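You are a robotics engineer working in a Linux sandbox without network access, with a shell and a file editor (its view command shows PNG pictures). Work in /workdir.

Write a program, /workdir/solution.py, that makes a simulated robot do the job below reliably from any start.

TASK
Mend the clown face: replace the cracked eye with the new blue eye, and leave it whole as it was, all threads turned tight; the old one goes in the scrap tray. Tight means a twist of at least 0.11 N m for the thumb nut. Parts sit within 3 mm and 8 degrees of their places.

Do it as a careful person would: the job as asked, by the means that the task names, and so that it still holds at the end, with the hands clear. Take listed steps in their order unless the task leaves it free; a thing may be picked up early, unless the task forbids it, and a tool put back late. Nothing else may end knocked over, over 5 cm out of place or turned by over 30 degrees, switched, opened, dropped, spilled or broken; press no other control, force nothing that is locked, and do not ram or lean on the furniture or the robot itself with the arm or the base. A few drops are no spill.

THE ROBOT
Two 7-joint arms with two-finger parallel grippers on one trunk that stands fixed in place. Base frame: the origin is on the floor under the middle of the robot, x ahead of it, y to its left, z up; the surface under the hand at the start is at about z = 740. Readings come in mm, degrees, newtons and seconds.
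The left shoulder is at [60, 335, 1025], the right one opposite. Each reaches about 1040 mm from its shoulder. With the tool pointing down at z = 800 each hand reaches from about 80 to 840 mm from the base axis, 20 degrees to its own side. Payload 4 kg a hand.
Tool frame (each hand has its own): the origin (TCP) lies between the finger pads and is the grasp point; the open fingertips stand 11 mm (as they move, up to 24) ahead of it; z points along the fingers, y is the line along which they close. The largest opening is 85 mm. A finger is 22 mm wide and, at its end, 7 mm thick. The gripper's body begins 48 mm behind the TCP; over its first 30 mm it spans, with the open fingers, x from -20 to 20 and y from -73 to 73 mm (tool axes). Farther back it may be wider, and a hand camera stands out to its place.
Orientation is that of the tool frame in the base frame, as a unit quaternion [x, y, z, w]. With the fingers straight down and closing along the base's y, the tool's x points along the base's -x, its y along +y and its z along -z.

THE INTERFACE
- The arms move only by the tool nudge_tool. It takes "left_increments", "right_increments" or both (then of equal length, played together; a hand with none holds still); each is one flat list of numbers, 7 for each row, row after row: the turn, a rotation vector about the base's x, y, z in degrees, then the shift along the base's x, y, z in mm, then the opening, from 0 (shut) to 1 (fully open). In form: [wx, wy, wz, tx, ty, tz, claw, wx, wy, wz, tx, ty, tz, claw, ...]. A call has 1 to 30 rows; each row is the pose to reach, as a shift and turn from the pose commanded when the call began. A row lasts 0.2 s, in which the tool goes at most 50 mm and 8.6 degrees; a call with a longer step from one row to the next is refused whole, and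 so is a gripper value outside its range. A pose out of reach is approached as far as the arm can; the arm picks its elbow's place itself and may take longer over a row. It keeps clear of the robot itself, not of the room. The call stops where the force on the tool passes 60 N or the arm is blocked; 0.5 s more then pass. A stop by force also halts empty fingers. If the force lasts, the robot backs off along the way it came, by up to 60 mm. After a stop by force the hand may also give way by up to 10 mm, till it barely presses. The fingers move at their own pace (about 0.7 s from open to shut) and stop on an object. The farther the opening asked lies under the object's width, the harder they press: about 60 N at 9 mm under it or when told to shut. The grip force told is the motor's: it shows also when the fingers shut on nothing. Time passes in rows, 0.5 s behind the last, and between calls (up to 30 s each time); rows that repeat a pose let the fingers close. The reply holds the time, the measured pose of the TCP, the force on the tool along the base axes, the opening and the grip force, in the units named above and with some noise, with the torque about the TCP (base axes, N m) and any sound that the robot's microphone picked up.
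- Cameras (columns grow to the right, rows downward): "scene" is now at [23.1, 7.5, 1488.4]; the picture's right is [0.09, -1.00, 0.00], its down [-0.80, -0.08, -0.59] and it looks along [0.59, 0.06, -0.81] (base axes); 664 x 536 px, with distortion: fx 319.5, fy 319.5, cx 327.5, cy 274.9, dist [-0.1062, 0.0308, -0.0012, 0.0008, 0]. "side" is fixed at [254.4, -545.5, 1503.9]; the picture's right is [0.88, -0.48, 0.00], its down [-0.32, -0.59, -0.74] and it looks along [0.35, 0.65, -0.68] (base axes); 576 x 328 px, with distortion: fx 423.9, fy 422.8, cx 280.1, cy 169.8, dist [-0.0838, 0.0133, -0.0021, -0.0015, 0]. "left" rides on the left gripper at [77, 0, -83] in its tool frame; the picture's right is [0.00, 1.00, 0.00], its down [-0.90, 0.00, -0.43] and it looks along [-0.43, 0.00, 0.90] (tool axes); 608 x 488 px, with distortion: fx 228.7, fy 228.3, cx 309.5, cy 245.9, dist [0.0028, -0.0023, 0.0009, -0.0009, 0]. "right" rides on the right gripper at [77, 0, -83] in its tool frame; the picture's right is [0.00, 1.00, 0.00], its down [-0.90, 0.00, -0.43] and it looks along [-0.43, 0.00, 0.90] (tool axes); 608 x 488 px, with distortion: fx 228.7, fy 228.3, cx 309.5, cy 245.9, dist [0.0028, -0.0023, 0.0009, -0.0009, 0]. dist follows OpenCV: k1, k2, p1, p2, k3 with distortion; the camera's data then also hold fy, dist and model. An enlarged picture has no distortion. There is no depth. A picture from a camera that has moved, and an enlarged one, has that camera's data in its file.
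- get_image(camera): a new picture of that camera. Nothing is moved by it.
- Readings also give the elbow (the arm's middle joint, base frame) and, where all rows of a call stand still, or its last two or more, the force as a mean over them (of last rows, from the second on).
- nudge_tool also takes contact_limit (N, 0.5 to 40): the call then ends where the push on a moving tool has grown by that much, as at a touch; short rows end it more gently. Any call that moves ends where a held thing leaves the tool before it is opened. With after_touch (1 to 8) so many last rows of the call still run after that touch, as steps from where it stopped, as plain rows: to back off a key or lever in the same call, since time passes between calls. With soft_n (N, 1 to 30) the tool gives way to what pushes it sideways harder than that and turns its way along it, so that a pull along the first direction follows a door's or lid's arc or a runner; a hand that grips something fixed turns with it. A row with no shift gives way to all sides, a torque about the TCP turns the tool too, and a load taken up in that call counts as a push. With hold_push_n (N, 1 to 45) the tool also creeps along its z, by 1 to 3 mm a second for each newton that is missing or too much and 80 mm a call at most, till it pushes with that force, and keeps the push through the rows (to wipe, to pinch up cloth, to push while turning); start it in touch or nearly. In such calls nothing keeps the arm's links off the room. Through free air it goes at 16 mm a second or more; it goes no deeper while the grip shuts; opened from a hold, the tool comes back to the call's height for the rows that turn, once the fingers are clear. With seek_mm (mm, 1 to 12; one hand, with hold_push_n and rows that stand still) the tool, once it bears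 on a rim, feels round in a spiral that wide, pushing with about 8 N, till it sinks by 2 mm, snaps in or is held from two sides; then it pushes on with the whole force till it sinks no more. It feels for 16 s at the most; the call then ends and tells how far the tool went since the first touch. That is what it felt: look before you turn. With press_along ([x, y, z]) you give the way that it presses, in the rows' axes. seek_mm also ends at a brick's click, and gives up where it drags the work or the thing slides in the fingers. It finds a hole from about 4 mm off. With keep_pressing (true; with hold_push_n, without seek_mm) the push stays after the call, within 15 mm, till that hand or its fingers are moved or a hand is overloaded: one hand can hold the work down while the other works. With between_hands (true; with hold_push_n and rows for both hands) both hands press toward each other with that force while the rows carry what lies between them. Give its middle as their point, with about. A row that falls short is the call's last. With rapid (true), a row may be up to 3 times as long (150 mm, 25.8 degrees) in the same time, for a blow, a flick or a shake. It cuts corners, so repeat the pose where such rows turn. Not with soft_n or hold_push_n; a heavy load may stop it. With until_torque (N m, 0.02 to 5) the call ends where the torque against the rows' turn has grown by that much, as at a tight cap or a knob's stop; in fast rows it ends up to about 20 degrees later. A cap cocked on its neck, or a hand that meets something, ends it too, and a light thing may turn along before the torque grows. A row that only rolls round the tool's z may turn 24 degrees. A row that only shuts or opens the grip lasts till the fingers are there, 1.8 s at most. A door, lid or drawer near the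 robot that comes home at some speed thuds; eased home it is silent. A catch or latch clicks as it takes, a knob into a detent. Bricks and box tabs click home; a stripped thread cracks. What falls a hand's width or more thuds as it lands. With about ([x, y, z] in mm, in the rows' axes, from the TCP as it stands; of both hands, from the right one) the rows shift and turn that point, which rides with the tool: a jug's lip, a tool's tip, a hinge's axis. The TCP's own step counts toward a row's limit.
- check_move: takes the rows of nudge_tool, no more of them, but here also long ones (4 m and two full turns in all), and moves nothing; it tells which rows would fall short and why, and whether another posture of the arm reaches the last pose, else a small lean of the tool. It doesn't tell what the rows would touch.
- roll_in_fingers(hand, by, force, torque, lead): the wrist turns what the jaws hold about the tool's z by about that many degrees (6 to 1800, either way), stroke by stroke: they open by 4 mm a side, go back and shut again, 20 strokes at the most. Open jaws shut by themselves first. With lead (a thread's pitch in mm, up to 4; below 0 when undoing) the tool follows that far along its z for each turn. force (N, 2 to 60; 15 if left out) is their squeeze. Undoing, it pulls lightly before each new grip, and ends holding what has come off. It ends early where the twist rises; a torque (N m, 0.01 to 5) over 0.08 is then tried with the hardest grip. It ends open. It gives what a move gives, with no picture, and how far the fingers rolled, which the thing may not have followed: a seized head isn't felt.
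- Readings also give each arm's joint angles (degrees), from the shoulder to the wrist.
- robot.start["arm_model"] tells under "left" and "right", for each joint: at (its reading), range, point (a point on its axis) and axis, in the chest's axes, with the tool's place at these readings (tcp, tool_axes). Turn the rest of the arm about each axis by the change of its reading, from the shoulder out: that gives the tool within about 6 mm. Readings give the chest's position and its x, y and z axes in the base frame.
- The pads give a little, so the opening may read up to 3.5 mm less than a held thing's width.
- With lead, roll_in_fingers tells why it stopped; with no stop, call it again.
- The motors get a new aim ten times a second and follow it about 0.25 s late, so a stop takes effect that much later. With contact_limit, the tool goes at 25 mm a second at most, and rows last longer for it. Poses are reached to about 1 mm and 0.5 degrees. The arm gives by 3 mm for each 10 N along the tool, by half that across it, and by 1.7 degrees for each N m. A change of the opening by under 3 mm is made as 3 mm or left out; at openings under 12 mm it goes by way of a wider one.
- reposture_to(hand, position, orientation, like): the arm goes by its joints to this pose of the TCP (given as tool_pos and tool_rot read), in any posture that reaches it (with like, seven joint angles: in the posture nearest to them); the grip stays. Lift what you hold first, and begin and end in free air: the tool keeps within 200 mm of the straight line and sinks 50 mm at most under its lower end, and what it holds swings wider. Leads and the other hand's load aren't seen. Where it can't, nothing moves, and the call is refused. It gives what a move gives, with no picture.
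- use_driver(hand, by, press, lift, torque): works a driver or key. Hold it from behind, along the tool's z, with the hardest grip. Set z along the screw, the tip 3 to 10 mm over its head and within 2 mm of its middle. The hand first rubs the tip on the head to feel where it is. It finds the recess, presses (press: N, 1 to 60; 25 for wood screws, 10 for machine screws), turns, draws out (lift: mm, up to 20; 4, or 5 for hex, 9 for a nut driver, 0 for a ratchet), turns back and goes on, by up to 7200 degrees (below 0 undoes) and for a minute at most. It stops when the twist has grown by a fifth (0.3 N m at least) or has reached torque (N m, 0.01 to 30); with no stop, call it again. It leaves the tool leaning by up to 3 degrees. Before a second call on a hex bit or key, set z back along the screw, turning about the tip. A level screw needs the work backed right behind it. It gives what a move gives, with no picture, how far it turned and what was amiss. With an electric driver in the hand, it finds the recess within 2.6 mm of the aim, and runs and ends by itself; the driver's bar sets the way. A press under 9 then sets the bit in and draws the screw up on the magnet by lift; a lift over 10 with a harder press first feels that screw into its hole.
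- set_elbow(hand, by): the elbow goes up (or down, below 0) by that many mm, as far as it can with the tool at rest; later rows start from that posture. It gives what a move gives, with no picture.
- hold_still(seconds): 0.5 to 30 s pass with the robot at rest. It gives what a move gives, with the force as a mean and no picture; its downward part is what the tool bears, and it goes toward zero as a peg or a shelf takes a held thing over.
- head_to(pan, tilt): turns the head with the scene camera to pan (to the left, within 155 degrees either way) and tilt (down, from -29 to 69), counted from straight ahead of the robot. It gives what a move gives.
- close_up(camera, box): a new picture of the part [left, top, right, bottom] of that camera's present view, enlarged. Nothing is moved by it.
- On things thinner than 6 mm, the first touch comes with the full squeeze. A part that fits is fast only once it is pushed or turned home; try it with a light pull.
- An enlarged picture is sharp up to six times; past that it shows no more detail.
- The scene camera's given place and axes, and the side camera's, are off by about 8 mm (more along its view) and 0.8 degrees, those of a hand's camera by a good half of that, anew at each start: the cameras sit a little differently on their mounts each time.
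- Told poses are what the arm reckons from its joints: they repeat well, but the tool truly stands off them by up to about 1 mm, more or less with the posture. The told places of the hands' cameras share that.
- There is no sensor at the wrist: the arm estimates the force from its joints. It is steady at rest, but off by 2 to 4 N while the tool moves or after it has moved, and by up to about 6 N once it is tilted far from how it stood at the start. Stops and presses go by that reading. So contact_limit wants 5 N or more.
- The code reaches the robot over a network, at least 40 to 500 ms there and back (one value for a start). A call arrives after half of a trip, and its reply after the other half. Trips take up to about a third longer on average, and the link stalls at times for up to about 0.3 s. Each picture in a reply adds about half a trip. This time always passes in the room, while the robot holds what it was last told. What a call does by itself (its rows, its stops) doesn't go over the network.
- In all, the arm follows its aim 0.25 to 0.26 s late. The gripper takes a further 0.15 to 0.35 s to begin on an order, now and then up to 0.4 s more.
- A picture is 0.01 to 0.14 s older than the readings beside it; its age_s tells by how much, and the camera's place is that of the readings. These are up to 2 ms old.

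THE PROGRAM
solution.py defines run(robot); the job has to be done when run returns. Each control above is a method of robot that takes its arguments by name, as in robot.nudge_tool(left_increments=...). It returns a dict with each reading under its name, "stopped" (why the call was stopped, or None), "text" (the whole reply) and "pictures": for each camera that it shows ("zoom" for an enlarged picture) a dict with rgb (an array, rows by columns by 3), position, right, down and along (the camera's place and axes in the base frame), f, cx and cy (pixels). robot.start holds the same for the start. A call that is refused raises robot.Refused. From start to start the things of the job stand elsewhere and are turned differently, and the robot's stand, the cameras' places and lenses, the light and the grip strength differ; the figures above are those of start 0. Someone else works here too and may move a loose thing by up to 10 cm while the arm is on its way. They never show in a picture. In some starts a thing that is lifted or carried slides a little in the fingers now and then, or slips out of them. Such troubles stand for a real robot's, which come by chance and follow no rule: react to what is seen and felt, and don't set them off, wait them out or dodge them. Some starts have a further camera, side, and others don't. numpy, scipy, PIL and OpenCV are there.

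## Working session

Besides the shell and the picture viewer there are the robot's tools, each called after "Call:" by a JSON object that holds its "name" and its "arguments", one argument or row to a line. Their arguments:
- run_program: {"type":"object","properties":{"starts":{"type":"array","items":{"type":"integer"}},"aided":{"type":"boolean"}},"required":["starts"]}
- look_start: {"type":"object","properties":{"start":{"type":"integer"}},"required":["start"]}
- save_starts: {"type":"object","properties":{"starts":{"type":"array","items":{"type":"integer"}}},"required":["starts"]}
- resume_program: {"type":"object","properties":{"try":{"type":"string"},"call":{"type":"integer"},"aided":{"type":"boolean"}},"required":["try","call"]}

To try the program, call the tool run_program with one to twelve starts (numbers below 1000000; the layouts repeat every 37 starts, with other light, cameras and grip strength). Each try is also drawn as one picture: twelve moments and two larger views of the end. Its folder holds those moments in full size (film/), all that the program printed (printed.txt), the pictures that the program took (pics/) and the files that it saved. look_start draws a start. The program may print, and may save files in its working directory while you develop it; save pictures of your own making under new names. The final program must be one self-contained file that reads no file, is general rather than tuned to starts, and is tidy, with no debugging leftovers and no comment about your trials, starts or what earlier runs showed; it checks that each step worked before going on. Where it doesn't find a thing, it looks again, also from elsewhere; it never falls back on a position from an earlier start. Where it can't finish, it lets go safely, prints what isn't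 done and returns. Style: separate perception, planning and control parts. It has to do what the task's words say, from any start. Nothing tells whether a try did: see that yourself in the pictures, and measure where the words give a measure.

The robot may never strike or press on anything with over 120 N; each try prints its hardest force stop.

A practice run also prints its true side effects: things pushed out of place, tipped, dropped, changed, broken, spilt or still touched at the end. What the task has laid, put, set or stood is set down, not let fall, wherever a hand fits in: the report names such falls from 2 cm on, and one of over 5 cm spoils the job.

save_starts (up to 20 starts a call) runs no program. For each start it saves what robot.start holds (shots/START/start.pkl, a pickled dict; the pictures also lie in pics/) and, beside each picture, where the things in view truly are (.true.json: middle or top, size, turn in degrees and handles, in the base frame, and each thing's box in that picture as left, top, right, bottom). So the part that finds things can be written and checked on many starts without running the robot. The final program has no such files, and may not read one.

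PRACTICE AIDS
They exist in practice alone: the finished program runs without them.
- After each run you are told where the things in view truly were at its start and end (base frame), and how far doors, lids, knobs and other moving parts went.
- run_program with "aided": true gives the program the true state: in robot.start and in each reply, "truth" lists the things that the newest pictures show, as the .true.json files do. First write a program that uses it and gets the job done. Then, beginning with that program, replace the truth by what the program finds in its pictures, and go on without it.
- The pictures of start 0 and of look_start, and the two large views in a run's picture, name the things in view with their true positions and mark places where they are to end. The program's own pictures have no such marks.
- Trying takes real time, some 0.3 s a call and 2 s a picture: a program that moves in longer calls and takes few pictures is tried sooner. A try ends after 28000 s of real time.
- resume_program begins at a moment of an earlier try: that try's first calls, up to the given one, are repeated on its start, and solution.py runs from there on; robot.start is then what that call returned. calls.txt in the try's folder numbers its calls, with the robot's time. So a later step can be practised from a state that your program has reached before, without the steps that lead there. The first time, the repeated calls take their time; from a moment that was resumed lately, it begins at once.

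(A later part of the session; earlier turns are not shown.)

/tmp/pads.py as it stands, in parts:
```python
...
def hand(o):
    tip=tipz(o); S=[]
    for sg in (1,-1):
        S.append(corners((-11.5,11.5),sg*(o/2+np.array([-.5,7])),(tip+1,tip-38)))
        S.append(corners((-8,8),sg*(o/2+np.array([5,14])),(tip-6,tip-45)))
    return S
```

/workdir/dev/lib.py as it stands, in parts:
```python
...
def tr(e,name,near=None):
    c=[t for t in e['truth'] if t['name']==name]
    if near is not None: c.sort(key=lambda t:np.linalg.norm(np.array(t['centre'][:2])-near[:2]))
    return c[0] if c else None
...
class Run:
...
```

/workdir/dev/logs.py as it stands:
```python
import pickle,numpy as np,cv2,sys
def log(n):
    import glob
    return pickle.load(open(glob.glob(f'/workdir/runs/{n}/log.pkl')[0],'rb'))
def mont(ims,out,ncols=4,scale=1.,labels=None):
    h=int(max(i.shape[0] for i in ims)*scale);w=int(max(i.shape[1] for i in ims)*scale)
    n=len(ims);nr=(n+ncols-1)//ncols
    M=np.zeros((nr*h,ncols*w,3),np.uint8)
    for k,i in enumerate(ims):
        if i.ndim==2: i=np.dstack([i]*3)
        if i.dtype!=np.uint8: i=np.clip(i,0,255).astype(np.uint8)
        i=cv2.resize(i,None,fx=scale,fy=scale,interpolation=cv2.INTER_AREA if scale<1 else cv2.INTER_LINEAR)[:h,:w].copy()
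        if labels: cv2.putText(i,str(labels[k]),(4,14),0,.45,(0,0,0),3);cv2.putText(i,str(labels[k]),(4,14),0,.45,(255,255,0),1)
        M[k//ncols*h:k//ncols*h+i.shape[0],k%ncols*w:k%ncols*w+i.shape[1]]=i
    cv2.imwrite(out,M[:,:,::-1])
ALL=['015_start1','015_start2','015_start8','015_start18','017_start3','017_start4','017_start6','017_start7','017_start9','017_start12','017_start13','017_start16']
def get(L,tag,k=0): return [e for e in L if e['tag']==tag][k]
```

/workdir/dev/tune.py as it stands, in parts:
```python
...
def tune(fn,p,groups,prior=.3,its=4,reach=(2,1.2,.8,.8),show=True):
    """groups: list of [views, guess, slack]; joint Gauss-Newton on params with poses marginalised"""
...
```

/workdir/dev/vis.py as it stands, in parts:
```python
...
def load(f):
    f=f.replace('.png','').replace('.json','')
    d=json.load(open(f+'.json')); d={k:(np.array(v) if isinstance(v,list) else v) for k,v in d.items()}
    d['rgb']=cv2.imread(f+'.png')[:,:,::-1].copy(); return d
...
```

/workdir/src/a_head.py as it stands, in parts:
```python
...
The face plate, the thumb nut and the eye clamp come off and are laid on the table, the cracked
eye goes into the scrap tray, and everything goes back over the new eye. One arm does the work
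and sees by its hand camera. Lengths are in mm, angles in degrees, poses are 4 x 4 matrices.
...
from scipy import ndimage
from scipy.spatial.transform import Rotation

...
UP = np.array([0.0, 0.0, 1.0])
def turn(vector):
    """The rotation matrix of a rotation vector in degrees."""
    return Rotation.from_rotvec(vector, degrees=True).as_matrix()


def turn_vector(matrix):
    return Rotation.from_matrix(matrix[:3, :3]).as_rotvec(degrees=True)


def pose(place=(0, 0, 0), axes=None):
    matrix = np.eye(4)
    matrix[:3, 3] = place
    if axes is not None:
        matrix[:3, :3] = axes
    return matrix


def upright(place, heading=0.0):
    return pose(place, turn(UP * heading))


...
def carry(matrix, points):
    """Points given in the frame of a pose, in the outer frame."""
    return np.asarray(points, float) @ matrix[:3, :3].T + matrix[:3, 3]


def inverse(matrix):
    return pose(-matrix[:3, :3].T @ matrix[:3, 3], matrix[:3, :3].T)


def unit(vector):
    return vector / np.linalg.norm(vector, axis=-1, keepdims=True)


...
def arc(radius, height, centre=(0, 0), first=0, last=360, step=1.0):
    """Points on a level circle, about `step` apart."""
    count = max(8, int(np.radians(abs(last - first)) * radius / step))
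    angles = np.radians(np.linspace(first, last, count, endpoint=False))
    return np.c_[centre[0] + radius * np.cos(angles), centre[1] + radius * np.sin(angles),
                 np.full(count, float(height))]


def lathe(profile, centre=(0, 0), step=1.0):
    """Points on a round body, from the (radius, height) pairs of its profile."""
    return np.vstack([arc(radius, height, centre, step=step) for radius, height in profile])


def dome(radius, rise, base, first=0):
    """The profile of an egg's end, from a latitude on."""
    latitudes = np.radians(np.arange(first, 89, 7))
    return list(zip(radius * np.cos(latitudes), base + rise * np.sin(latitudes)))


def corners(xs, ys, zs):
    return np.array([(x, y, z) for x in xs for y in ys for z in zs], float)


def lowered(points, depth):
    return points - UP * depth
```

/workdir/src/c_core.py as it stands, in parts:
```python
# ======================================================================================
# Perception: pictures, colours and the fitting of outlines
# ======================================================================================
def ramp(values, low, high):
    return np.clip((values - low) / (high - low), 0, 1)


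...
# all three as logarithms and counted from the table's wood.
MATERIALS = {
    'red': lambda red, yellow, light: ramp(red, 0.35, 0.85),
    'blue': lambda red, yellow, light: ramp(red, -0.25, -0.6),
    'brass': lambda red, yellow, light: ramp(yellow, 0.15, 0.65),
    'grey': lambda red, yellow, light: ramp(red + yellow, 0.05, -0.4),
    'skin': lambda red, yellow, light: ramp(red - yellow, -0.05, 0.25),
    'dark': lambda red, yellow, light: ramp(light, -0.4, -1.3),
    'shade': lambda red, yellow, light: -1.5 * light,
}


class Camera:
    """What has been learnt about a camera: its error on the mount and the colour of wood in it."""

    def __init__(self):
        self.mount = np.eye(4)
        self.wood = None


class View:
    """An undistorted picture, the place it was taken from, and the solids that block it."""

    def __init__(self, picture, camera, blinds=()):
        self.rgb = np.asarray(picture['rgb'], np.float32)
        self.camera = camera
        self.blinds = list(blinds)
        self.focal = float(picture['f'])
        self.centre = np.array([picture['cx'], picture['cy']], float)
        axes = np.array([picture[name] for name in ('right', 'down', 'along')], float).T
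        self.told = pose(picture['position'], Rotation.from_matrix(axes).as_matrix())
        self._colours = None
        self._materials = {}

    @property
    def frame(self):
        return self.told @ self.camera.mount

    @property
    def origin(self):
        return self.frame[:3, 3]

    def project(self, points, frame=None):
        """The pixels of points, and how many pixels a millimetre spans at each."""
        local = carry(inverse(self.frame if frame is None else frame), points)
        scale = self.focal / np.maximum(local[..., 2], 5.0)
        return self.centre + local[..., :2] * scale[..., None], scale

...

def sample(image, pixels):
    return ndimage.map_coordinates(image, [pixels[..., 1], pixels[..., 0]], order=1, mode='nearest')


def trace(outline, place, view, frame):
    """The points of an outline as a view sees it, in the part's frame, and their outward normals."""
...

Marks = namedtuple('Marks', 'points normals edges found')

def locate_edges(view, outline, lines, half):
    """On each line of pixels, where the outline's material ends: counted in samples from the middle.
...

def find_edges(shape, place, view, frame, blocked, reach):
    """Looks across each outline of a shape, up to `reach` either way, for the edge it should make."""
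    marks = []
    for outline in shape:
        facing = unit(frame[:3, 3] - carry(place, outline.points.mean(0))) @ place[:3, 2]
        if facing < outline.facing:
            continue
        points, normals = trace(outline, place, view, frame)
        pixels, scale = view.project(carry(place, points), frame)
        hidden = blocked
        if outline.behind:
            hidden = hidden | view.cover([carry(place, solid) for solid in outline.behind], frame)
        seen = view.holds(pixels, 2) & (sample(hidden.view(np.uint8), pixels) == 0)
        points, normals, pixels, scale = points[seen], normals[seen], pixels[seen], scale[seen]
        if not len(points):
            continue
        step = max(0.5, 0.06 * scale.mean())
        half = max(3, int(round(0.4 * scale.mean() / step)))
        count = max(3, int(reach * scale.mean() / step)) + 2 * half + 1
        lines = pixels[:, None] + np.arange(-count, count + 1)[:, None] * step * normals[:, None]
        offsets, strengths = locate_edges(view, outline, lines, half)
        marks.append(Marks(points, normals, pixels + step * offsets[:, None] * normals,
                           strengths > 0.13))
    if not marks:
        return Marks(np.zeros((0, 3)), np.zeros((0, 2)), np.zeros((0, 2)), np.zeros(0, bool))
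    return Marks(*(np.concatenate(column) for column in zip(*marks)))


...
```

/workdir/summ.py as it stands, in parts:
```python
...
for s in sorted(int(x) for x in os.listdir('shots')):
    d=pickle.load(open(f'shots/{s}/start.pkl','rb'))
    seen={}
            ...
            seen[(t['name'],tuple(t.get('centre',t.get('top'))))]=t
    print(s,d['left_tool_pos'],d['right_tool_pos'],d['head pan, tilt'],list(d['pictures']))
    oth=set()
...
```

View /workdir/m0.png

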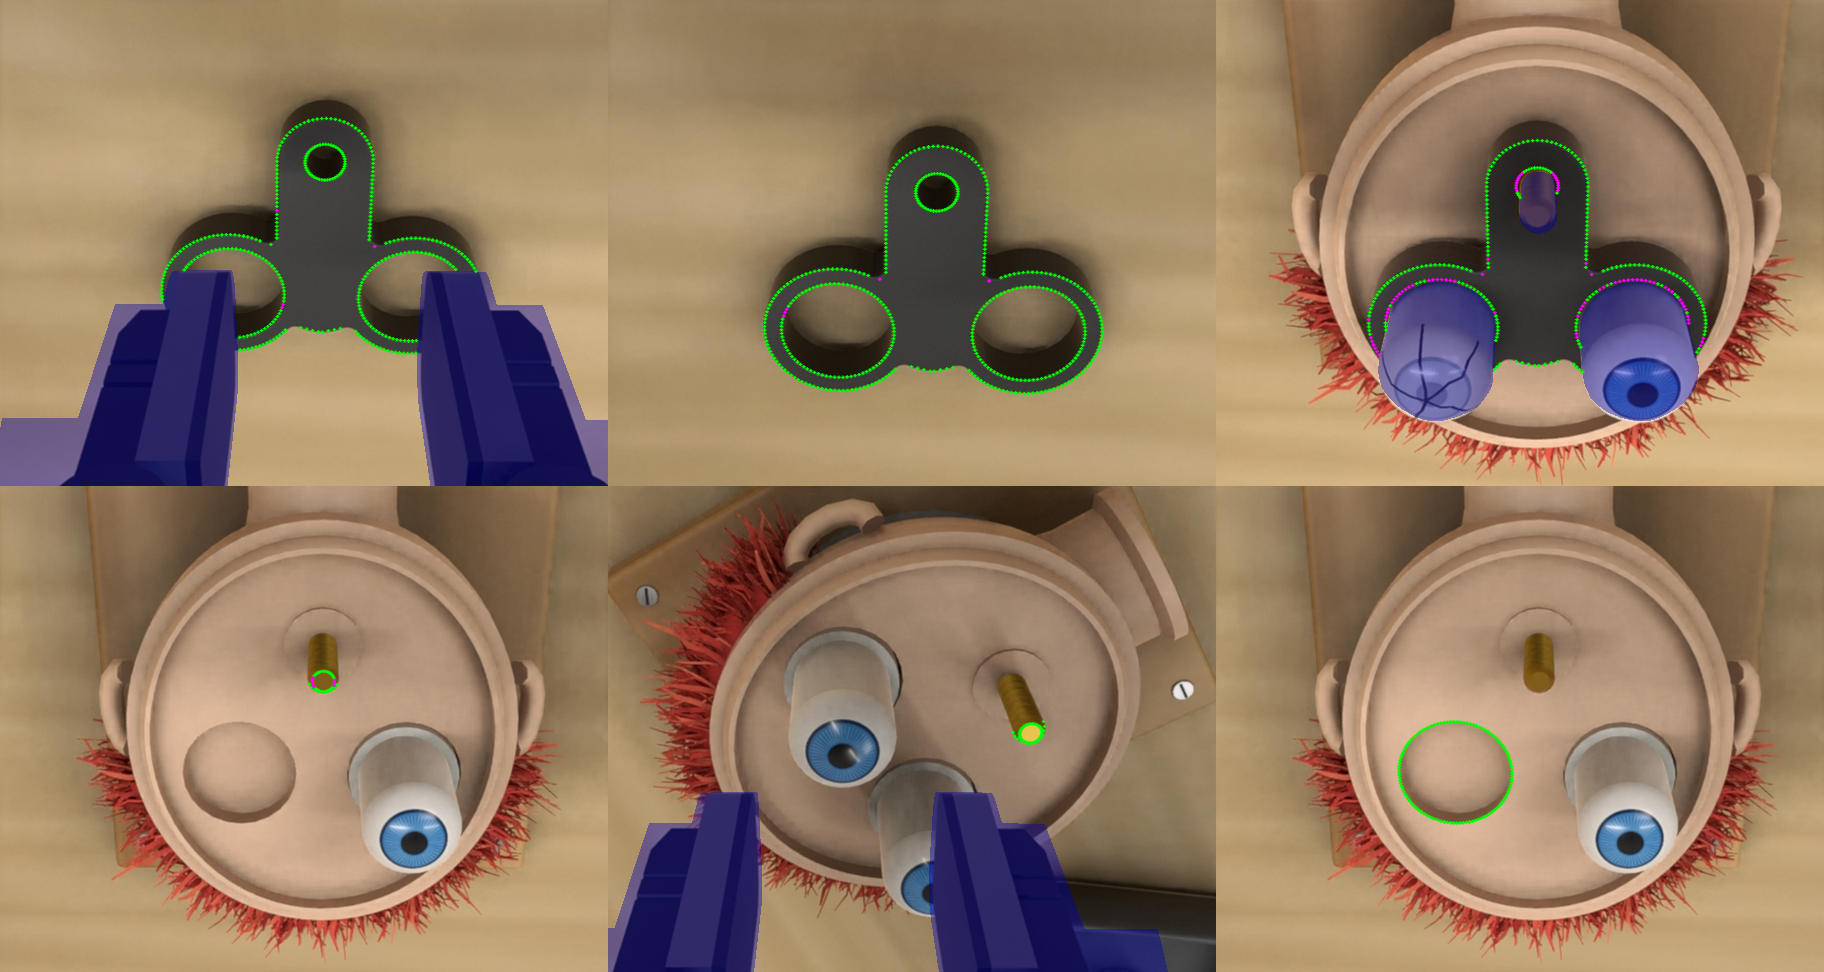

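```bash
cd /workdir
cat > /tmp/t1.py <<'E'
exec(open('/workdir/dev/lib.py').read())
def rect(v,c,half,z,k=8,g0=20):
    g=np.arange(-half*k,half*k)/k; X,Y=np.meshgrid(-g,-g,indexing='ij'); P=np.dstack([X+c[0],Y+c[1],0*X+z]); px=v.project(P)[0].astype(np.float32)
    im=cv2.remap(np.clip(v.rgb*(np.array([205,175,130])/v.camera.wood),0,255).astype(np.uint8),px[...,0],px[...,1],cv2.INTER_CUBIC)
    for t in range(-half//g0*g0,half+1,g0):
        u=int((half-t)*k); im[u:u+1,::4]=(0,155,0); im[::4,u:u+1]=(0,155,0); cv2.putText(im,str(t),(2,u),0,.4,(0,0,255)); cv2.putText(im,str(t),(u,10),0,.4,(0,0,255))
    return im
r=Run('015_start2'); ims=[rect(r.v('survey'),r.H,100,752,3),rect(r.v('inside',1),r.H,100,752,3)]
v=r.v('set cracked eye'); t=tr(v.e,'scrap tray'); print(t); ims.append(rect(v,t['centre'],60,762,5,10))
mont(ims,'m0.png',3)
import glob
for s in range(20):
    S=pickle.load(open(f'shots/{s}/start.pkl','rb')); print(S['chest position'],S['pictures']['scene']['rgb'].shape,S['left_tool_pos'],S['right_tool_pos'],S['left_tool_rot'],S['right_tool_rot']) if s%3==0 else 0
print([k for k in S]); print(S['arm_model']['left'])
E
python3 /tmp/t1.py
```

```text
{'name': 'scrap tray', 'centre': [682.0, -218.0, 751.0], 'size': [85.0, 70.0, 22.0], 'yaw': 5.0, 'tilt': 0, 'foot_top_z': [740.0, 762.0]}
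[0.1, -0.1, 1024.8] (536, 664, 3) [522.9, 148.5, 1032.9] [405.8, -216.0, 1108.4] [0.001, 1.0, 0.001, 0.001] [-0.001, 1.0, 0.0, 0.001]
[-0.0, -0.2, 1024.5] (536, 664, 3) [426.6, 172.3, 1120.3] [419.6, -187.1, 1088.5] [0.0, 1.0, 0.0, 0.0] [0.0, 1.0, 0.001, 0.0]
[0.1, 0.2, 1024.8] (536, 664, 3) [472.7, 268.3, 1021.3] [448.3, -102.7, 1053.4] [0.0, 1.0, 0.0, 0.0] [0.0, 1.0, 0.0, 0.0]
[0.0, -0.2, 1024.8] (536, 664, 3) [499.1, 214.8, 1036.0] [406.1, -216.7, 1105.9] [0.0, 1.0, 0.0, 0.001] [0.0, 1.0, 0.0, 0.001]
[0.0, -0.1, 1024.9] (536, 664, 3) [496.7, 219.9, 1060.8] [429.9, -163.1, 1110.2] [0.0, 1.0, 0.0, 0.0] [0.0, 1.0, 0.0, 0.0]
[0.1, -0.0, 1024.8] (536, 664, 3) [406.4, 214.0, 1116.0] [413.2, -201.7, 1101.7] [0.0, 1.0, 0.001, 0.001] [0.0, 1.0, 0.0, 0.0]
[-0.1, -0.1, 1024.9] (536, 664, 3) [392.5, 240.3, 1106.9] [431.4, -158.6, 1103.7] [-0.001, 1.0, -0.001, 0.001] [0.0, 1.0, 0.0, 0.0]
['stopped', 'text', 'time', 'left_tool_pos', 'left_tool_rot', 'left_ft_force', 'left_ft_torque', 'left_opening', 'left_grip_force', 'left_joint angles', 'left_elbow', 'right_tool_pos', 'right_tool_rot', 'right_ft_force', 'right_ft_torque', 'right_opening', 'right_grip_force', 'right_joint angles', 'right_elbow', 'chest position', 'chest axes', 'head pan, tilt', 'pictures', 'arm_model']
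{'at': [7.64, 17.95, -28.8, 73.07, 8.54, 91.12, 144.91], 'range': [[-175.0, 175.0], [-126.0, 126.0], [-175.0, 175.0], [2.0, 145.0], [-175.0, 175.0], [-117.0, 117.0], [-175.0, 175.0]], 'point': [[60.0, 330.0, -128.4], [60.7, 335.3, 0.0], [125.8, 333.0, 200.1], [186.5, 319.2, 401.2], [353.4, 194.3, 406.0], [439.9, 133.3, 408.0], [439.7, 133.2, 240.5]], 'axis': [[0.0, 0.0, -1.0], [0.133, 0.9911, 0.0], [0.3055, -0.041, 0.9513], [0.5707, 0.8076, -0.1485], [0.8182, -0.5747, 0.0186], [0.5748, 0.8183, -0.0001], [-0.0009, 0.0005, -1.0]], 'slides': [False, False, False, False, False, False, False], 'tcp': [439.6, 133.3, 98.5], 'tool_axes': [[-1.0, -0.0001, 0.0009], [-0.0001, 1.0, 0.0005], [-0.0009, 0.0005, -1.0]]}
```

View /workdir/m0.png

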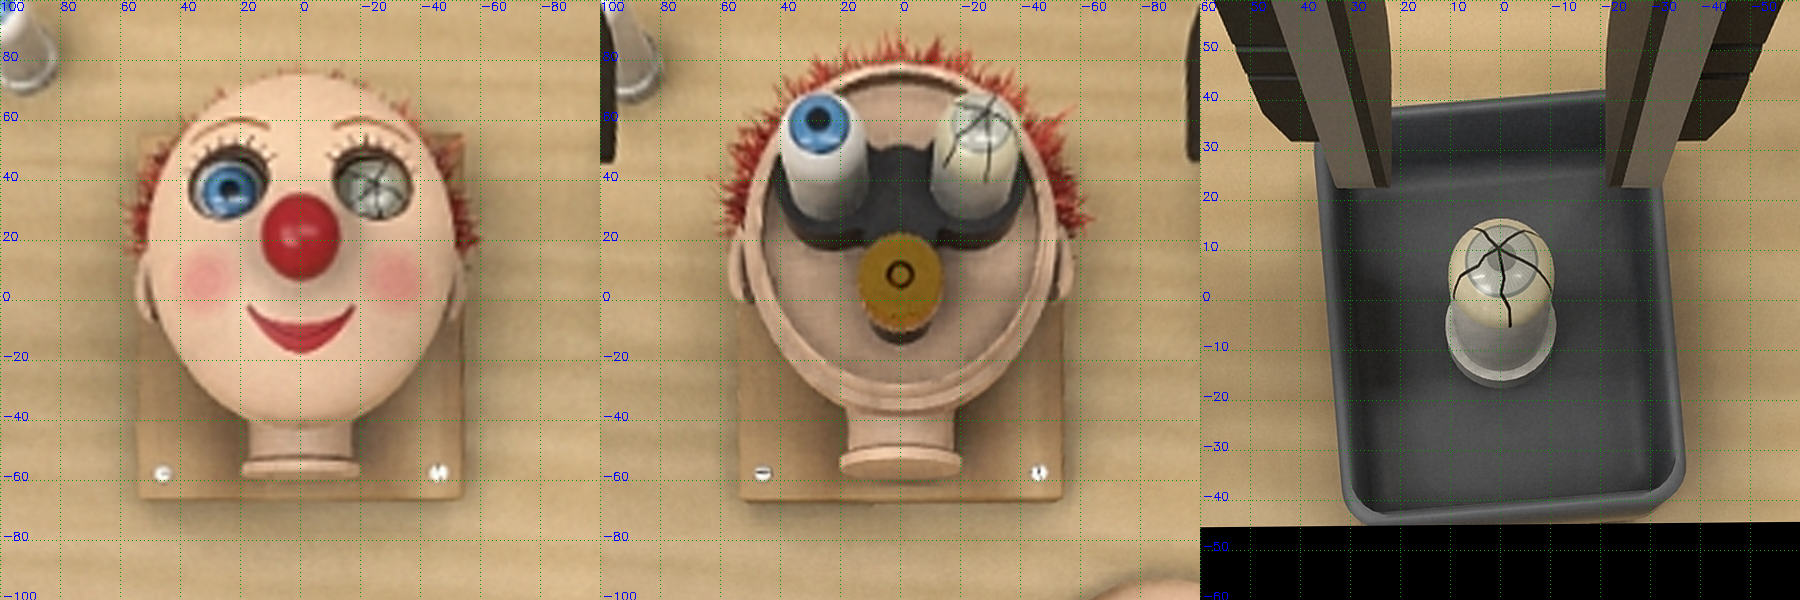

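```bash
cd /workdir && python3 - <<'E'
s=open('src/a_head.py').read()
s=s.replace('''from scipy.spatial.transform import Rotation''','''from scipy.spatial import ConvexHull
from scipy.spatial.transform import Rotation''')
s=s.replace('''def lowered(points, depth):
    return points - UP * depth
''','''def prism(points, height):
    return np.vstack([points, points + UP * height])


def mirrored(half):
    """A closed curve from its half on one side of the x axis."""
    return np.vstack([half, half[::-1] * [1, -1, 1]])


def wire(solid, step=3.0):
    """Points along all edges of a convex solid."""
    faces = ConvexHull(solid).simplices
    pairs = np.unique(np.sort(np.vstack([faces[:, :2], faces[:, 1:], faces[:, ::2]])), axis=0)
    return np.vstack([np.linspace(start, end, 2 + int(np.linalg.norm(end - start) / step))
                      for start, end in solid[pairs]])
''')
open('src/a_head.py','w').write(s)
E
cat > src/b_shapes.py <<'E'
# An outline is a closed curve, or the silhouette of a convex solid, with a material inside it
# (None: any edge will do). It is seen only while the part's top faces the camera by at least the
# cosine `facing`, and only where the solids listed in `behind` don't cover it.
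Outline = namedtuple('Outline', 'points material solid facing behind', defaults=(False, -2.0, ()))

# The hand, in the tool frame.

FINGERS_DOWN = np.diag([-1.0, 1.0, -1.0])
CAMERA_IN_TOOL = pose((77, 0, -83), turn((0, -25.54, 0)) @ turn((0, 0, 90)))
PINCH_AHEAD = 16.0
WIDE_OPEN = 85.0
BEHIND_THE_FINGERS = [corners((-20, 20), (-73, 73), (-48, -78)),
                      corners((45, 100), (-25, 25), (-68, -110)),
                      lathe([(48, -78), (48, -160), (60, -200), (60, -320)], step=25)]


def tip_reach(opening):
    """How far the fingertips stand ahead of the TCP: the fingers swing on links as they close."""
    return 11.4 + 57.15 * (np.sqrt(1 - (opening / 114.3 - 0.096) ** 2) - 0.7604)


def pad_solid(opening, side):
    tip = tip_reach(opening)
    bend = np.radians(np.linspace(0, 90, 6))
    edge = np.vstack([np.c_[5.8 + 5.2 * np.cos(bend), tip - 5.2 + 5.2 * np.sin(bend)],
                      [11, tip - 37.5]])
    return np.array([(way * x, side * (opening / 2 + y), z)
                     for x, z in edge for way in (1, -1) for y in (0, 6.5)])


def link_solids(opening, side):
    """The back of a finger and the two links that carry it."""
    tip, half = tip_reach(opening), opening / 2
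    return [corners((-8, 8), side * np.array([half + 7, half + 14.5]), (tip - 7, tip - 45)),
            np.vstack([corners((-14, 14), side * np.array([half + 3, half + 20]), [tip - 35]),
                       corners((-20, 20), side * np.array([half + 1, half + 12]), [tip - 50]),
                       corners((-20, 20), side * np.array([6, 20]), [-75])]),
            np.vstack([corners((-12, 12), side * np.array([half + 10, half + 30]), [tip - 41]),
                       corners((-12, 12), side * np.array([half + 20, half + 35]), [tip - 52]),
                       corners((-12, 12), side * np.array([48, 68]), [-85])])]


def finger_solids(opening):
    return [solid for side in (1, -1)
            for solid in (pad_solid(opening, side), *link_solids(opening, side))]


def hand_in_view(opening):
    """Solids that cover all that the hand's camera sees of the hand."""
    return [corners((-30, 30), (-55, 55), (-54, -80)),
            *finger_solids(opening - 0.8), *finger_solids(opening + 2)]


def pad_outlines(opening):
    return [Outline(pad_solid(opening, side), 'dark', True, behind=link_solids(opening, side))
            for side in (1, -1)]


# The parts. Each frame has its origin on the part's underside; x points from chin to brow.


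class Part:
    """A loose thing: how it looks, what room it takes and how it is held.

    `patch` tells the material by which it is searched for, the middle of that patch and the range
    of its area. `pinch` is the point between the pads, `floor` the least height of the fingertips,
    `width` the opening when it is held, and `depth` how far it has to rise to leave its seat.
    """

    def __init__(self, name, shape, solids, patch, is_round=False,
                 pinch=(0, 0, 0), floor=0.0, width=0.0, depth=0.0):
        self.name, self.shape, self.solids, self.is_round = name, shape, solids, is_round
        self.material, self.middle, self.areas = patch
        self.pinch, self.floor, self.width, self.depth = np.array(pinch, float), floor, width, depth
        self.points = np.vstack([wire(solid) for solid in solids])
        self.centre = (self.points.min(0) + self.points.max(0)) / 2
        self.radius = np.linalg.norm(self.points - self.centre, axis=1).max()


def make_plate():
    middle = np.array([-7.9, 0.0, 42.3])
    nose = lathe(dome(9.5, 11, middle[2], -70), middle[:2])
    across = np.linspace(-0.9, 0.9, 25)
    mouth = np.vstack([np.c_[-32.0 + 11.3 * across ** 2, 14.15 * across, 28.65 + 2.6 * across ** 2],
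                       np.c_[-25.6 + 4.9 * across ** 2, -14.15 * across, np.full(25, 31.4)]])
    rounding = [(np.cos(angle) ** 0.69, 31.2 * np.sin(angle) ** 0.69)
                for angle in np.radians(np.arange(0, 89, 8))]
    shell = lathe(rounding, step=0.08) * [47.6, 42.6, 1]
    coarse = lathe(rounding[::2], step=0.35) * [47.6, 42.6, 1]
    return Part('face plate',
                [Outline(nose, 'red', True), Outline(mouth, 'red', facing=0.2, behind=[nose]),
                 Outline(shell, None, True, behind=[nose])],
                [coarse, lathe(dome(9.5, 11, middle[2], -70)[::4], middle[:2], 5)],
                ('red', middle, (180, 480)), pinch=middle + UP * 0.7, floor=33, width=18.8, depth=36)


def make_nut():
    body = [(9.68, 2.1), (9.68, 10.5)]
    return Part('thumb nut',
                [Outline(lathe(body, step=0.7), 'brass', True),
                 Outline(arc(3.32, 10.5, step=0.5), None, facing=0.3),
                 Outline(arc(9.54, 10.5, step=0.7), None, facing=0.3)],
                [lathe([(7, 0), *body], step=4)], ('brass', (0, 0, 6), (130, 520)), True,
                pinch=(0, 0, 9.5), floor=0.6, width=18.4, depth=8)


def make_clamp():
    rim = np.vstack([arc(8.9, 9, (0, 0), 177, 90, 0.8),
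                     np.linspace((0, 8.9, 9), (16.5, 8.9, 9), 20),
                     arc(13.76, 9, (29.7, 17.95), 205, -55, 0.8),
                     np.linspace((37.5, 4, 9), (38.5, 0.4, 9), 4)])
    rings = [(29.7, side * 17.95) for side in (1, -1)]
    return Part('eye clamp',
                [Outline(mirrored(rim), 'grey', facing=0.3),
                 Outline(arc(3.69, 9, step=0.5), None, facing=0.3),
                 *(Outline(arc(10.6, 9, ring, step=0.8), None, facing=0.3) for ring in rings)],
                [prism(np.vstack([arc(8.9, 0, step=4), arc(8.9, 0, (29.7, 0), step=4)]), 9),
                 *(prism(arc(13.76, 0, ring, step=5), 9) for ring in rings)],
                ('slate', (22, 0, 8), (700, 2300)),
                pinch=(2, 0, 9.5), floor=0.6, width=18.0, depth=30)


def make_eye(name, iris):
    profile = [(9.96, 5.8), *dome(9.96, 5.9, 28.1)]
    body, flange = lathe(profile, step=0.7), lathe([(11.92, 1.8), (11.92, 5.8)], step=0.7)
    return Part(name,
                [Outline(body, 'grey', True, behind=[flange]),
                 Outline(flange, None, True, behind=[body]),
                 Outline(arc(11.92, 5.8, step=0.7), None, facing=0.2, behind=[body]),
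                 Outline(arc(6.62, 33, step=0.6), iris, facing=0.55),
                 *([Outline(arc(2.62, 34.5, step=0.5), 'shade', facing=0.55)] if iris else [])],
                [lathe([profile[0], *profile[1::3]], step=4), lathe([(12, 0), (12, 5.8)], step=4)],
                ('pale', (0, 0, 18), (200, 1100)), True,
                pinch=(0, 0, 23.7), floor=8, width=19.8, depth=9)


def make_tray():
    quarter = arc(8, 0, (34.5, 26.7), 0, 91, 1.5)
    rim = np.vstack([quarter * [x, y, 1] for x in (1, -1) for y in (1, -1)])
    body = np.vstack([rim * [0.93, 0.92, 1], rim + UP * 21])
    walls = [corners((-42.5, 42.5), side * np.array([30, 35]), (0, 22)) for side in (1, -1)]
    walls += [corners(side * np.array([37.5, 42.5]), (-35, 35), (0, 22)) for side in (1, -1)]
    return Part('scrap tray', [Outline(body, 'grey', True)],
                [corners((-40, 40), (-32, 32), (0, 4)), *walls], ('slate', (0, 0, 14), (3000, 9500)))


def make_head():
    """The solids of the fixed head, in the frame of the face plate that sits on it."""
    edge = arc(1, 0, step=0.3)
    rim = [prism(np.vstack([pair * [47, 42, 1], pair * [40, 35, 1]]), 4.5)
           for pair in np.stack([edge, np.roll(edge, 1, 0)], axis=1)]
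    return [corners((-67, 56), (-55, 55), (-52, -41)), corners((-60, -40), (-20, 20), (-45, -8)),
            corners((-25, 5), (-48, 48), (-25, -3)), prism(edge * [48, 43, 1] - UP * 40, 39.6),
            lathe([(3, 0), (3, 20.7)], (-21, 0), 3), *rim]


PLATE, NUT, CLAMP, TRAY = make_plate(), make_nut(), make_clamp(), make_tray()
OLD_EYE, NEW_EYE = make_eye('cracked eye', None), make_eye('new eye', 'blue')
GOOD_EYE = make_eye('good eye', 'blue')
HEAD_SOLIDS = make_head()

# Where the parts sit in the head.
HEAD_ABOVE_TABLE = 52.3
CLAMP_SEAT = pose((-21, 0, 0.7))
NUT_SEAT = pose((-21, 0, 9.7))
SOCKETS = {side: pose((8.7, side * 18, -5)) for side in (1, -1)}
THREAD_LENGTH = 6.2
TRAY_FLOOR = pose((0, 0, 4))


E
python3 - <<'E'
s=open('/workdir/src/c_core.py').read()
a=s.index("MATERIALS = {"); b=s.index("def sample(")
s=s[:a]+'''MATERIALS = {
    'wood': lambda red, yellow, light: (ramp(np.hypot(red, yellow), 0.16, 0.08)
                                        * ramp(light, -1.1, -0.7)),
    'red': lambda red, yellow, light: ramp(red, 0.35, 0.85),
    'blue': lambda red, yellow, light: ramp(red, -0.25, -0.6),
    'brass': lambda red, yellow, light: ramp(yellow, 0.15, 0.65),
    'grey': lambda red, yellow, light: ramp(red + yellow, 0.05, -0.4),
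    'pale': lambda red, yellow, light: ramp(red + yellow, 0, -0.26) * ramp(light, -0.9, -0.5),
    'slate': lambda red, yellow, light: ramp(red + yellow, 0, -0.3) * ramp(light, -0.1, -0.5),
    'dark': lambda red, yellow, light: ramp(light, -0.4, -1.3),
    'shade': lambda red, yellow, light: -1.5 * light,
}


def wood_colour(rgb):
    """The colour of the table's top, which fills much of any wide picture."""
    pixels = np.reshape(rgb, (-1, 3)).astype(np.float32) + 1
    red, green, blue = np.log(pixels).T
    wooden = (abs(red - green - 0.17) < 0.15) & (abs(green - blue - 0.31) < 0.16) & (green > 4.2)
    return np.median(pixels[wooden] if wooden.any() else pixels, axis=0)


class Camera:
    """What has been learnt about a camera: its error on the mount and the colour of wood in it."""

    def __init__(self):
        self.mount = np.eye(4)
        self.wood = None


class View:
    """An undistorted picture and the place it was taken from.

    A view from the hand also knows the tool's pose and the opening, and what the hand blocks.
    """

    def __init__(self, picture, camera, tool_place=None, opening=None):
        self.rgb = np.asarray(picture['rgb'], np.float32)
        self.camera = camera
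        self.focal = float(picture['f'])
        self.centre = np.array([picture['cx'], picture['cy']], float)
        axes = np.array([picture[name] for name in ('right', 'down', 'along')], float).T
        self.told = pose(picture['position'], Rotation.from_matrix(axes).as_matrix())
        self.opening, self.tool, self.blinds = opening, None, []
        if tool_place is not None:
            self.tool = pose(tool_place, (self.told @ inverse(CAMERA_IN_TOOL))[:3, :3])
            self.told = self.tool @ CAMERA_IN_TOOL
            self.blinds = [carry(self.tool, solid) for solid in hand_in_view(opening)]
        self._colours = None
        self._materials = {}

    @property
    def frame(self):
        return self.told @ self.camera.mount

    @property
    def origin(self):
        return self.frame[:3, 3]

    def project(self, points, frame=None):
        """The pixels of points, and how many pixels a millimetre spans at each."""
        local = carry(inverse(self.frame if frame is None else frame), points)
        scale = self.focal / np.maximum(local[..., 2], 5.0)
        return self.centre + local[..., :2] * scale[..., None], scale

    def ray(self, pixels):
        flat = (np.asarray(pixels, float) - self.centre) / self.focal
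        return unit(np.concatenate([flat, np.ones_like(flat[..., :1])], -1) @ self.frame[:3, :3].T)

    def at_height(self, pixels, height):
        ray = self.ray(pixels)
        return self.origin + ray * (height - self.origin[2]) / np.minimum(ray[..., 2:], -0.02)

    def holds(self, pixels, margin=0):
        size = np.array(self.rgb.shape[1::-1])
        return np.all((pixels >= margin) & (pixels <= size - 1 - margin), axis=-1)

    def cover(self, solids, frame=None):
        """The mask of the pixels that some convex solids cover."""
        mask = np.zeros(self.rgb.shape[:2], np.uint8)
        for solid in solids:
            pixels = np.clip(self.project(solid, frame)[0], -4000, 4000)
            cv2.fillConvexPoly(mask, cv2.convexHull(np.round(pixels).astype(np.int32)), 1)
        return mask.astype(bool)

    def material(self, name):
        if self._colours is None:
            levels = np.log(cv2.GaussianBlur(self.rgb, (0, 0), 0.9) / self.camera.wood + 0.03)
            red, green, blue = np.moveaxis(levels, -1, 0)
            self._colours = red - green, green - blue, green
        if name not in self._materials:
            self._materials[name] = MATERIALS[name](*self._colours)
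        return self._materials[name]


'''+s[b:]
a=s.index("def find_edges(")
s=s[:a]+'''def screened(points, origin, screens):
    """Which points have a convex solid, given by its planes, between them and the origin."""
    hidden = np.zeros(len(points), bool)
    for planes in screens:
        heights = planes[:, :3] @ origin + planes[:, 3] + 0.3
        rates = (points - origin) @ planes[:, :3].T + 1e-12
        crossings = -heights / rates
        enter = np.where(rates < 0, crossings, 0).max(axis=1)
        hidden |= enter < np.where(rates > 0, crossings, 1).min(axis=1).clip(max=0.992)
    return hidden


def find_edges(shape, place, view, frame, blocked, screens, reach):
    """Looks across each outline of a shape, up to `reach` either way, for the edge it makes."""
    marks = [Marks(np.zeros((0, 3)), np.zeros((0, 2)), np.zeros((0, 2)), np.zeros(0, bool))]
    for outline in shape:
        facing = unit(frame[:3, 3] - carry(place, outline.points.mean(0))) @ place[:3, 2]
        if facing < outline.facing:
            continue
        points, normals = trace(outline, place, view, frame)
        pixels, scale = view.project(carry(place, points), frame)
        hidden = blocked | view.cover([carry(place, solid) for solid in outline.behind], frame)
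        seen = view.holds(pixels, 2) & (sample(hidden.view(np.uint8), pixels) == 0)
        seen &= ~screened(carry(place, points), frame[:3, 3], screens)
        if not seen.any():
            continue
        points, normals, pixels, scale = points[seen], normals[seen], pixels[seen], scale.mean()
        step = max(0.5, 0.06 * scale)
        half = max(3, int(round(0.4 * scale / step)))
        count = max(3, int(reach * scale / step)) + 2 * half + 1
        lines = pixels[:, None] + np.arange(-count, count + 1)[:, None] * step * normals[:, None]
        offsets, strengths = locate_edges(view, outline, lines, half)
        marks.append(Marks(points, normals, pixels + step * offsets[:, None] * normals,
                           strengths > 0.13))
    return Marks(*(np.concatenate(column) for column in zip(*marks)))


Fit = namedtuple('Fit', 'place score mount')


def fit(shape, guess, views, slack, reach=4.0, axes=np.eye(3), pivot=None, others=(),
        mount_slack=(0,) * 6, anchors=()):
    """Moves a shape from a guess until its outlines lie on the edges in the views.

    `slack` tells how far it is expected to shift along and turn about `axes`, and `mount_slack`
    the same for the camera on its mount; what has no slack stays as it is. `others` are solids
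    that may stand in front of it, `anchors` further (view, shape, pose) triples with a known pose.
    The score is the share of the visible outline that has found its edge.
    """
    slack = np.array([*slack, *mount_slack], float)
    free = np.flatnonzero(slack)
    pivot = carry(guess, shape[0].points.mean(0) if pivot is None else pivot)
    screens = [ConvexHull(solid).equations for solid in others]
    blocked = [view.cover(view.blinds) for view in views]
    blocked += [view.cover([]) for view, _, _ in anchors]

    def unpack(values):
        change = np.zeros(12)
        change[free] = values * slack[free]
        spin = turn(axes @ change[3:6])
        place = pose(pivot - spin @ pivot + axes @ change[:3], spin) @ guess
        sights = [(view, shape, place) for view in views] + list(anchors)
        return sights, sights[0][0].camera.mount @ pose(change[6:9], turn(change[9:]))

    def misses(values, marks):
        sights, mount = unpack(values)
        parts = []
        for (view, _, place), mark in zip(sights, marks):
            pixels, scale = view.project(carry(place, mark.points), view.told @ mount)
            parts.append(np.sum((pixels - mark.edges) * mark.normals, axis=1) / scale)
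        return np.concatenate(parts)

    values = np.zeros(len(free))
    for width in [*np.geomspace(reach, 0.8, 1 + int(2 * np.log2(reach / 0.8))), 0.8]:
        sights, mount = unpack(values)
        marks = [find_edges(outlines, place, view, view.told @ mount, mask, screens, width)
                 for (view, outlines, place), mask in zip(sights, blocked)]
        found = np.concatenate([mark.found for mark in marks])
        if found.sum() < 6:
            return Fit(sights[0][2], 0.0, mount)
        miss = misses(values, marks)
        slopes = np.array([(misses(values + 1e-3 * way, marks) - miss) / 1e-3
                           for way in np.eye(len(free))]).reshape(len(free), len(miss)).T
        for _ in range(3):
            weights = found / (1 + (miss / (0.3 * width)) ** 2) / (EDGE_DOUBT * width) ** 2
            stiffness = slopes.T @ (slopes * weights[:, None]) + np.eye(len(free))
            step = -np.linalg.solve(stiffness, slopes.T @ (weights * miss) + values)
            values, miss = values + step, miss + slopes @ step
    sights, mount = unpack(values)
    tolerance = max(0.45, 0.9 / min(view.project(place[:3, 3])[1] for view, _, place in sights))
    hits = np.sum(found & (np.abs(miss) < tolerance))
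    return Fit(sights[0][2], float(hits / max(len(miss), 40)), mount)


'''
s=s.replace("Marks = namedtuple(","EDGE_DOUBT = 0.8\nMarks = namedtuple(")
open('/workdir/src/c_core.py','w').write(s)
E
cat > dev/lib.py <<'E'
import sys;sys.path.insert(0,'/workdir/dev')
from logs import *
import glob
for f in sorted(glob.glob('/workdir/src/[a-z]_*.py')): exec(compile(open(f).read(),f,'exec'))
np.set_printoptions(precision=2,suppress=True,linewidth=170)
def tr(e,name,near=None):
    c=[t for t in e['truth'] if t['name']==name]
    if near is not None: c.sort(key=lambda t:np.linalg.norm(np.array(t['centre'][:2])-near[:2]))
    return c[0] if c else None
def miss(view,shape,place,others=(),reach=1.):
    m=find_edges(shape,place,view,view.frame,view.cover(view.blinds),[ConvexHull(s).equations for s in others],reach); px,sc=view.project(carry(place,m.points))
    return m,np.sum((m.edges-px)*m.normals,1)/sc
def draw(view,shape,place,others=(),gamma=1):
    im=(255*np.clip(view.rgb*(np.array([205,175,130])/view.camera.wood)/255,0,1)**gamma).astype(np.uint8).copy()
    bl=view.cover(view.blinds); im[bl]=im[bl]*.7+np.array([0,0,50])
    if shape is None: return im
    m,ms=miss(view,shape,place,others,.8); px,sc=view.project(carry(place,m.points))
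    for p,d,f in zip(px,ms,m.found):
        cv2.circle(im,tuple(np.round(p*8).astype(int)),9,(0,255,0) if f and abs(d)<max(.45,.9/sc.mean()) else (255,0,255),-1,cv2.LINE_AA,3)
    return im
CAL=[f'018_start{s}' for s in (0,5,14,15,9,11)]
def camtool(e): return View(e['pic'],None).told@inverse(CAMERA_IN_TOOL)
class Run:
    def __init__(s,n):
        s.n=n; s.L=log(n); s.cam=Camera(); s.cam.mount,s.b,s.H,s.nose,s.cam.wood=pickle.load(open('/workdir/dev/cal.pkl','rb'))[n]
        s.head=upright(s.nose+[7.9,0,-42.3]); s.table=s.head[2,3]-52.3
    def v(s,tag,k=0):
        e=s.L[tag] if isinstance(tag,int) else get(s.L,tag,k)
        v=View(e['pic'],s.cam,e['p'] if s.b is None else camtool(e)[:3,3]-s.b,e['o']); v.e=e; return v
E
cat > /tmp/t1.py <<'E'
exec(open('/workdir/dev/lib.py').read())
print(turn_vector(CAMERA_IN_TOOL),[ (p.name,len(p.points),p.radius.round(1)) for p in (PLATE,NUT,CLAMP,TRAY,NEW_EYE)])
ims=[]
for n,tag in (('015_start2','survey'),('017_start9','survey'),('017_start16','eye'),('015_start18','eye')):
    r=Run(n); v=r.v(tag,-1); im=draw(v,None,None); ims.append(im[40:380])
    m=np.zeros_like(im); m[v.material('wood')>.5]=(90,70,30); m[v.material('pale')>.5]=255; m[v.material('slate')>.5]=(0,90,255); m[v.material('brass')>.5]=(255,255,0); m[v.material('red')>.5]=(255,0,0); m[v.cover(v.blinds)]=(40,40,40); ims.append(m[40:380])
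mont(ims,'m0.png',2,1.2)
E
python3 /tmp/t1.py
```

```text
[-20.03 -20.03  88.37] [('face plate', 2267, np.float64(54.6)), ('thumb nut', 442, np.float64(11.1)), ('eye clamp', 1565, np.float64(35.7)), ('scrap tray', 1542, np.float64(56.1)), ('new eye', 1258, np.float64(20.8))]
```

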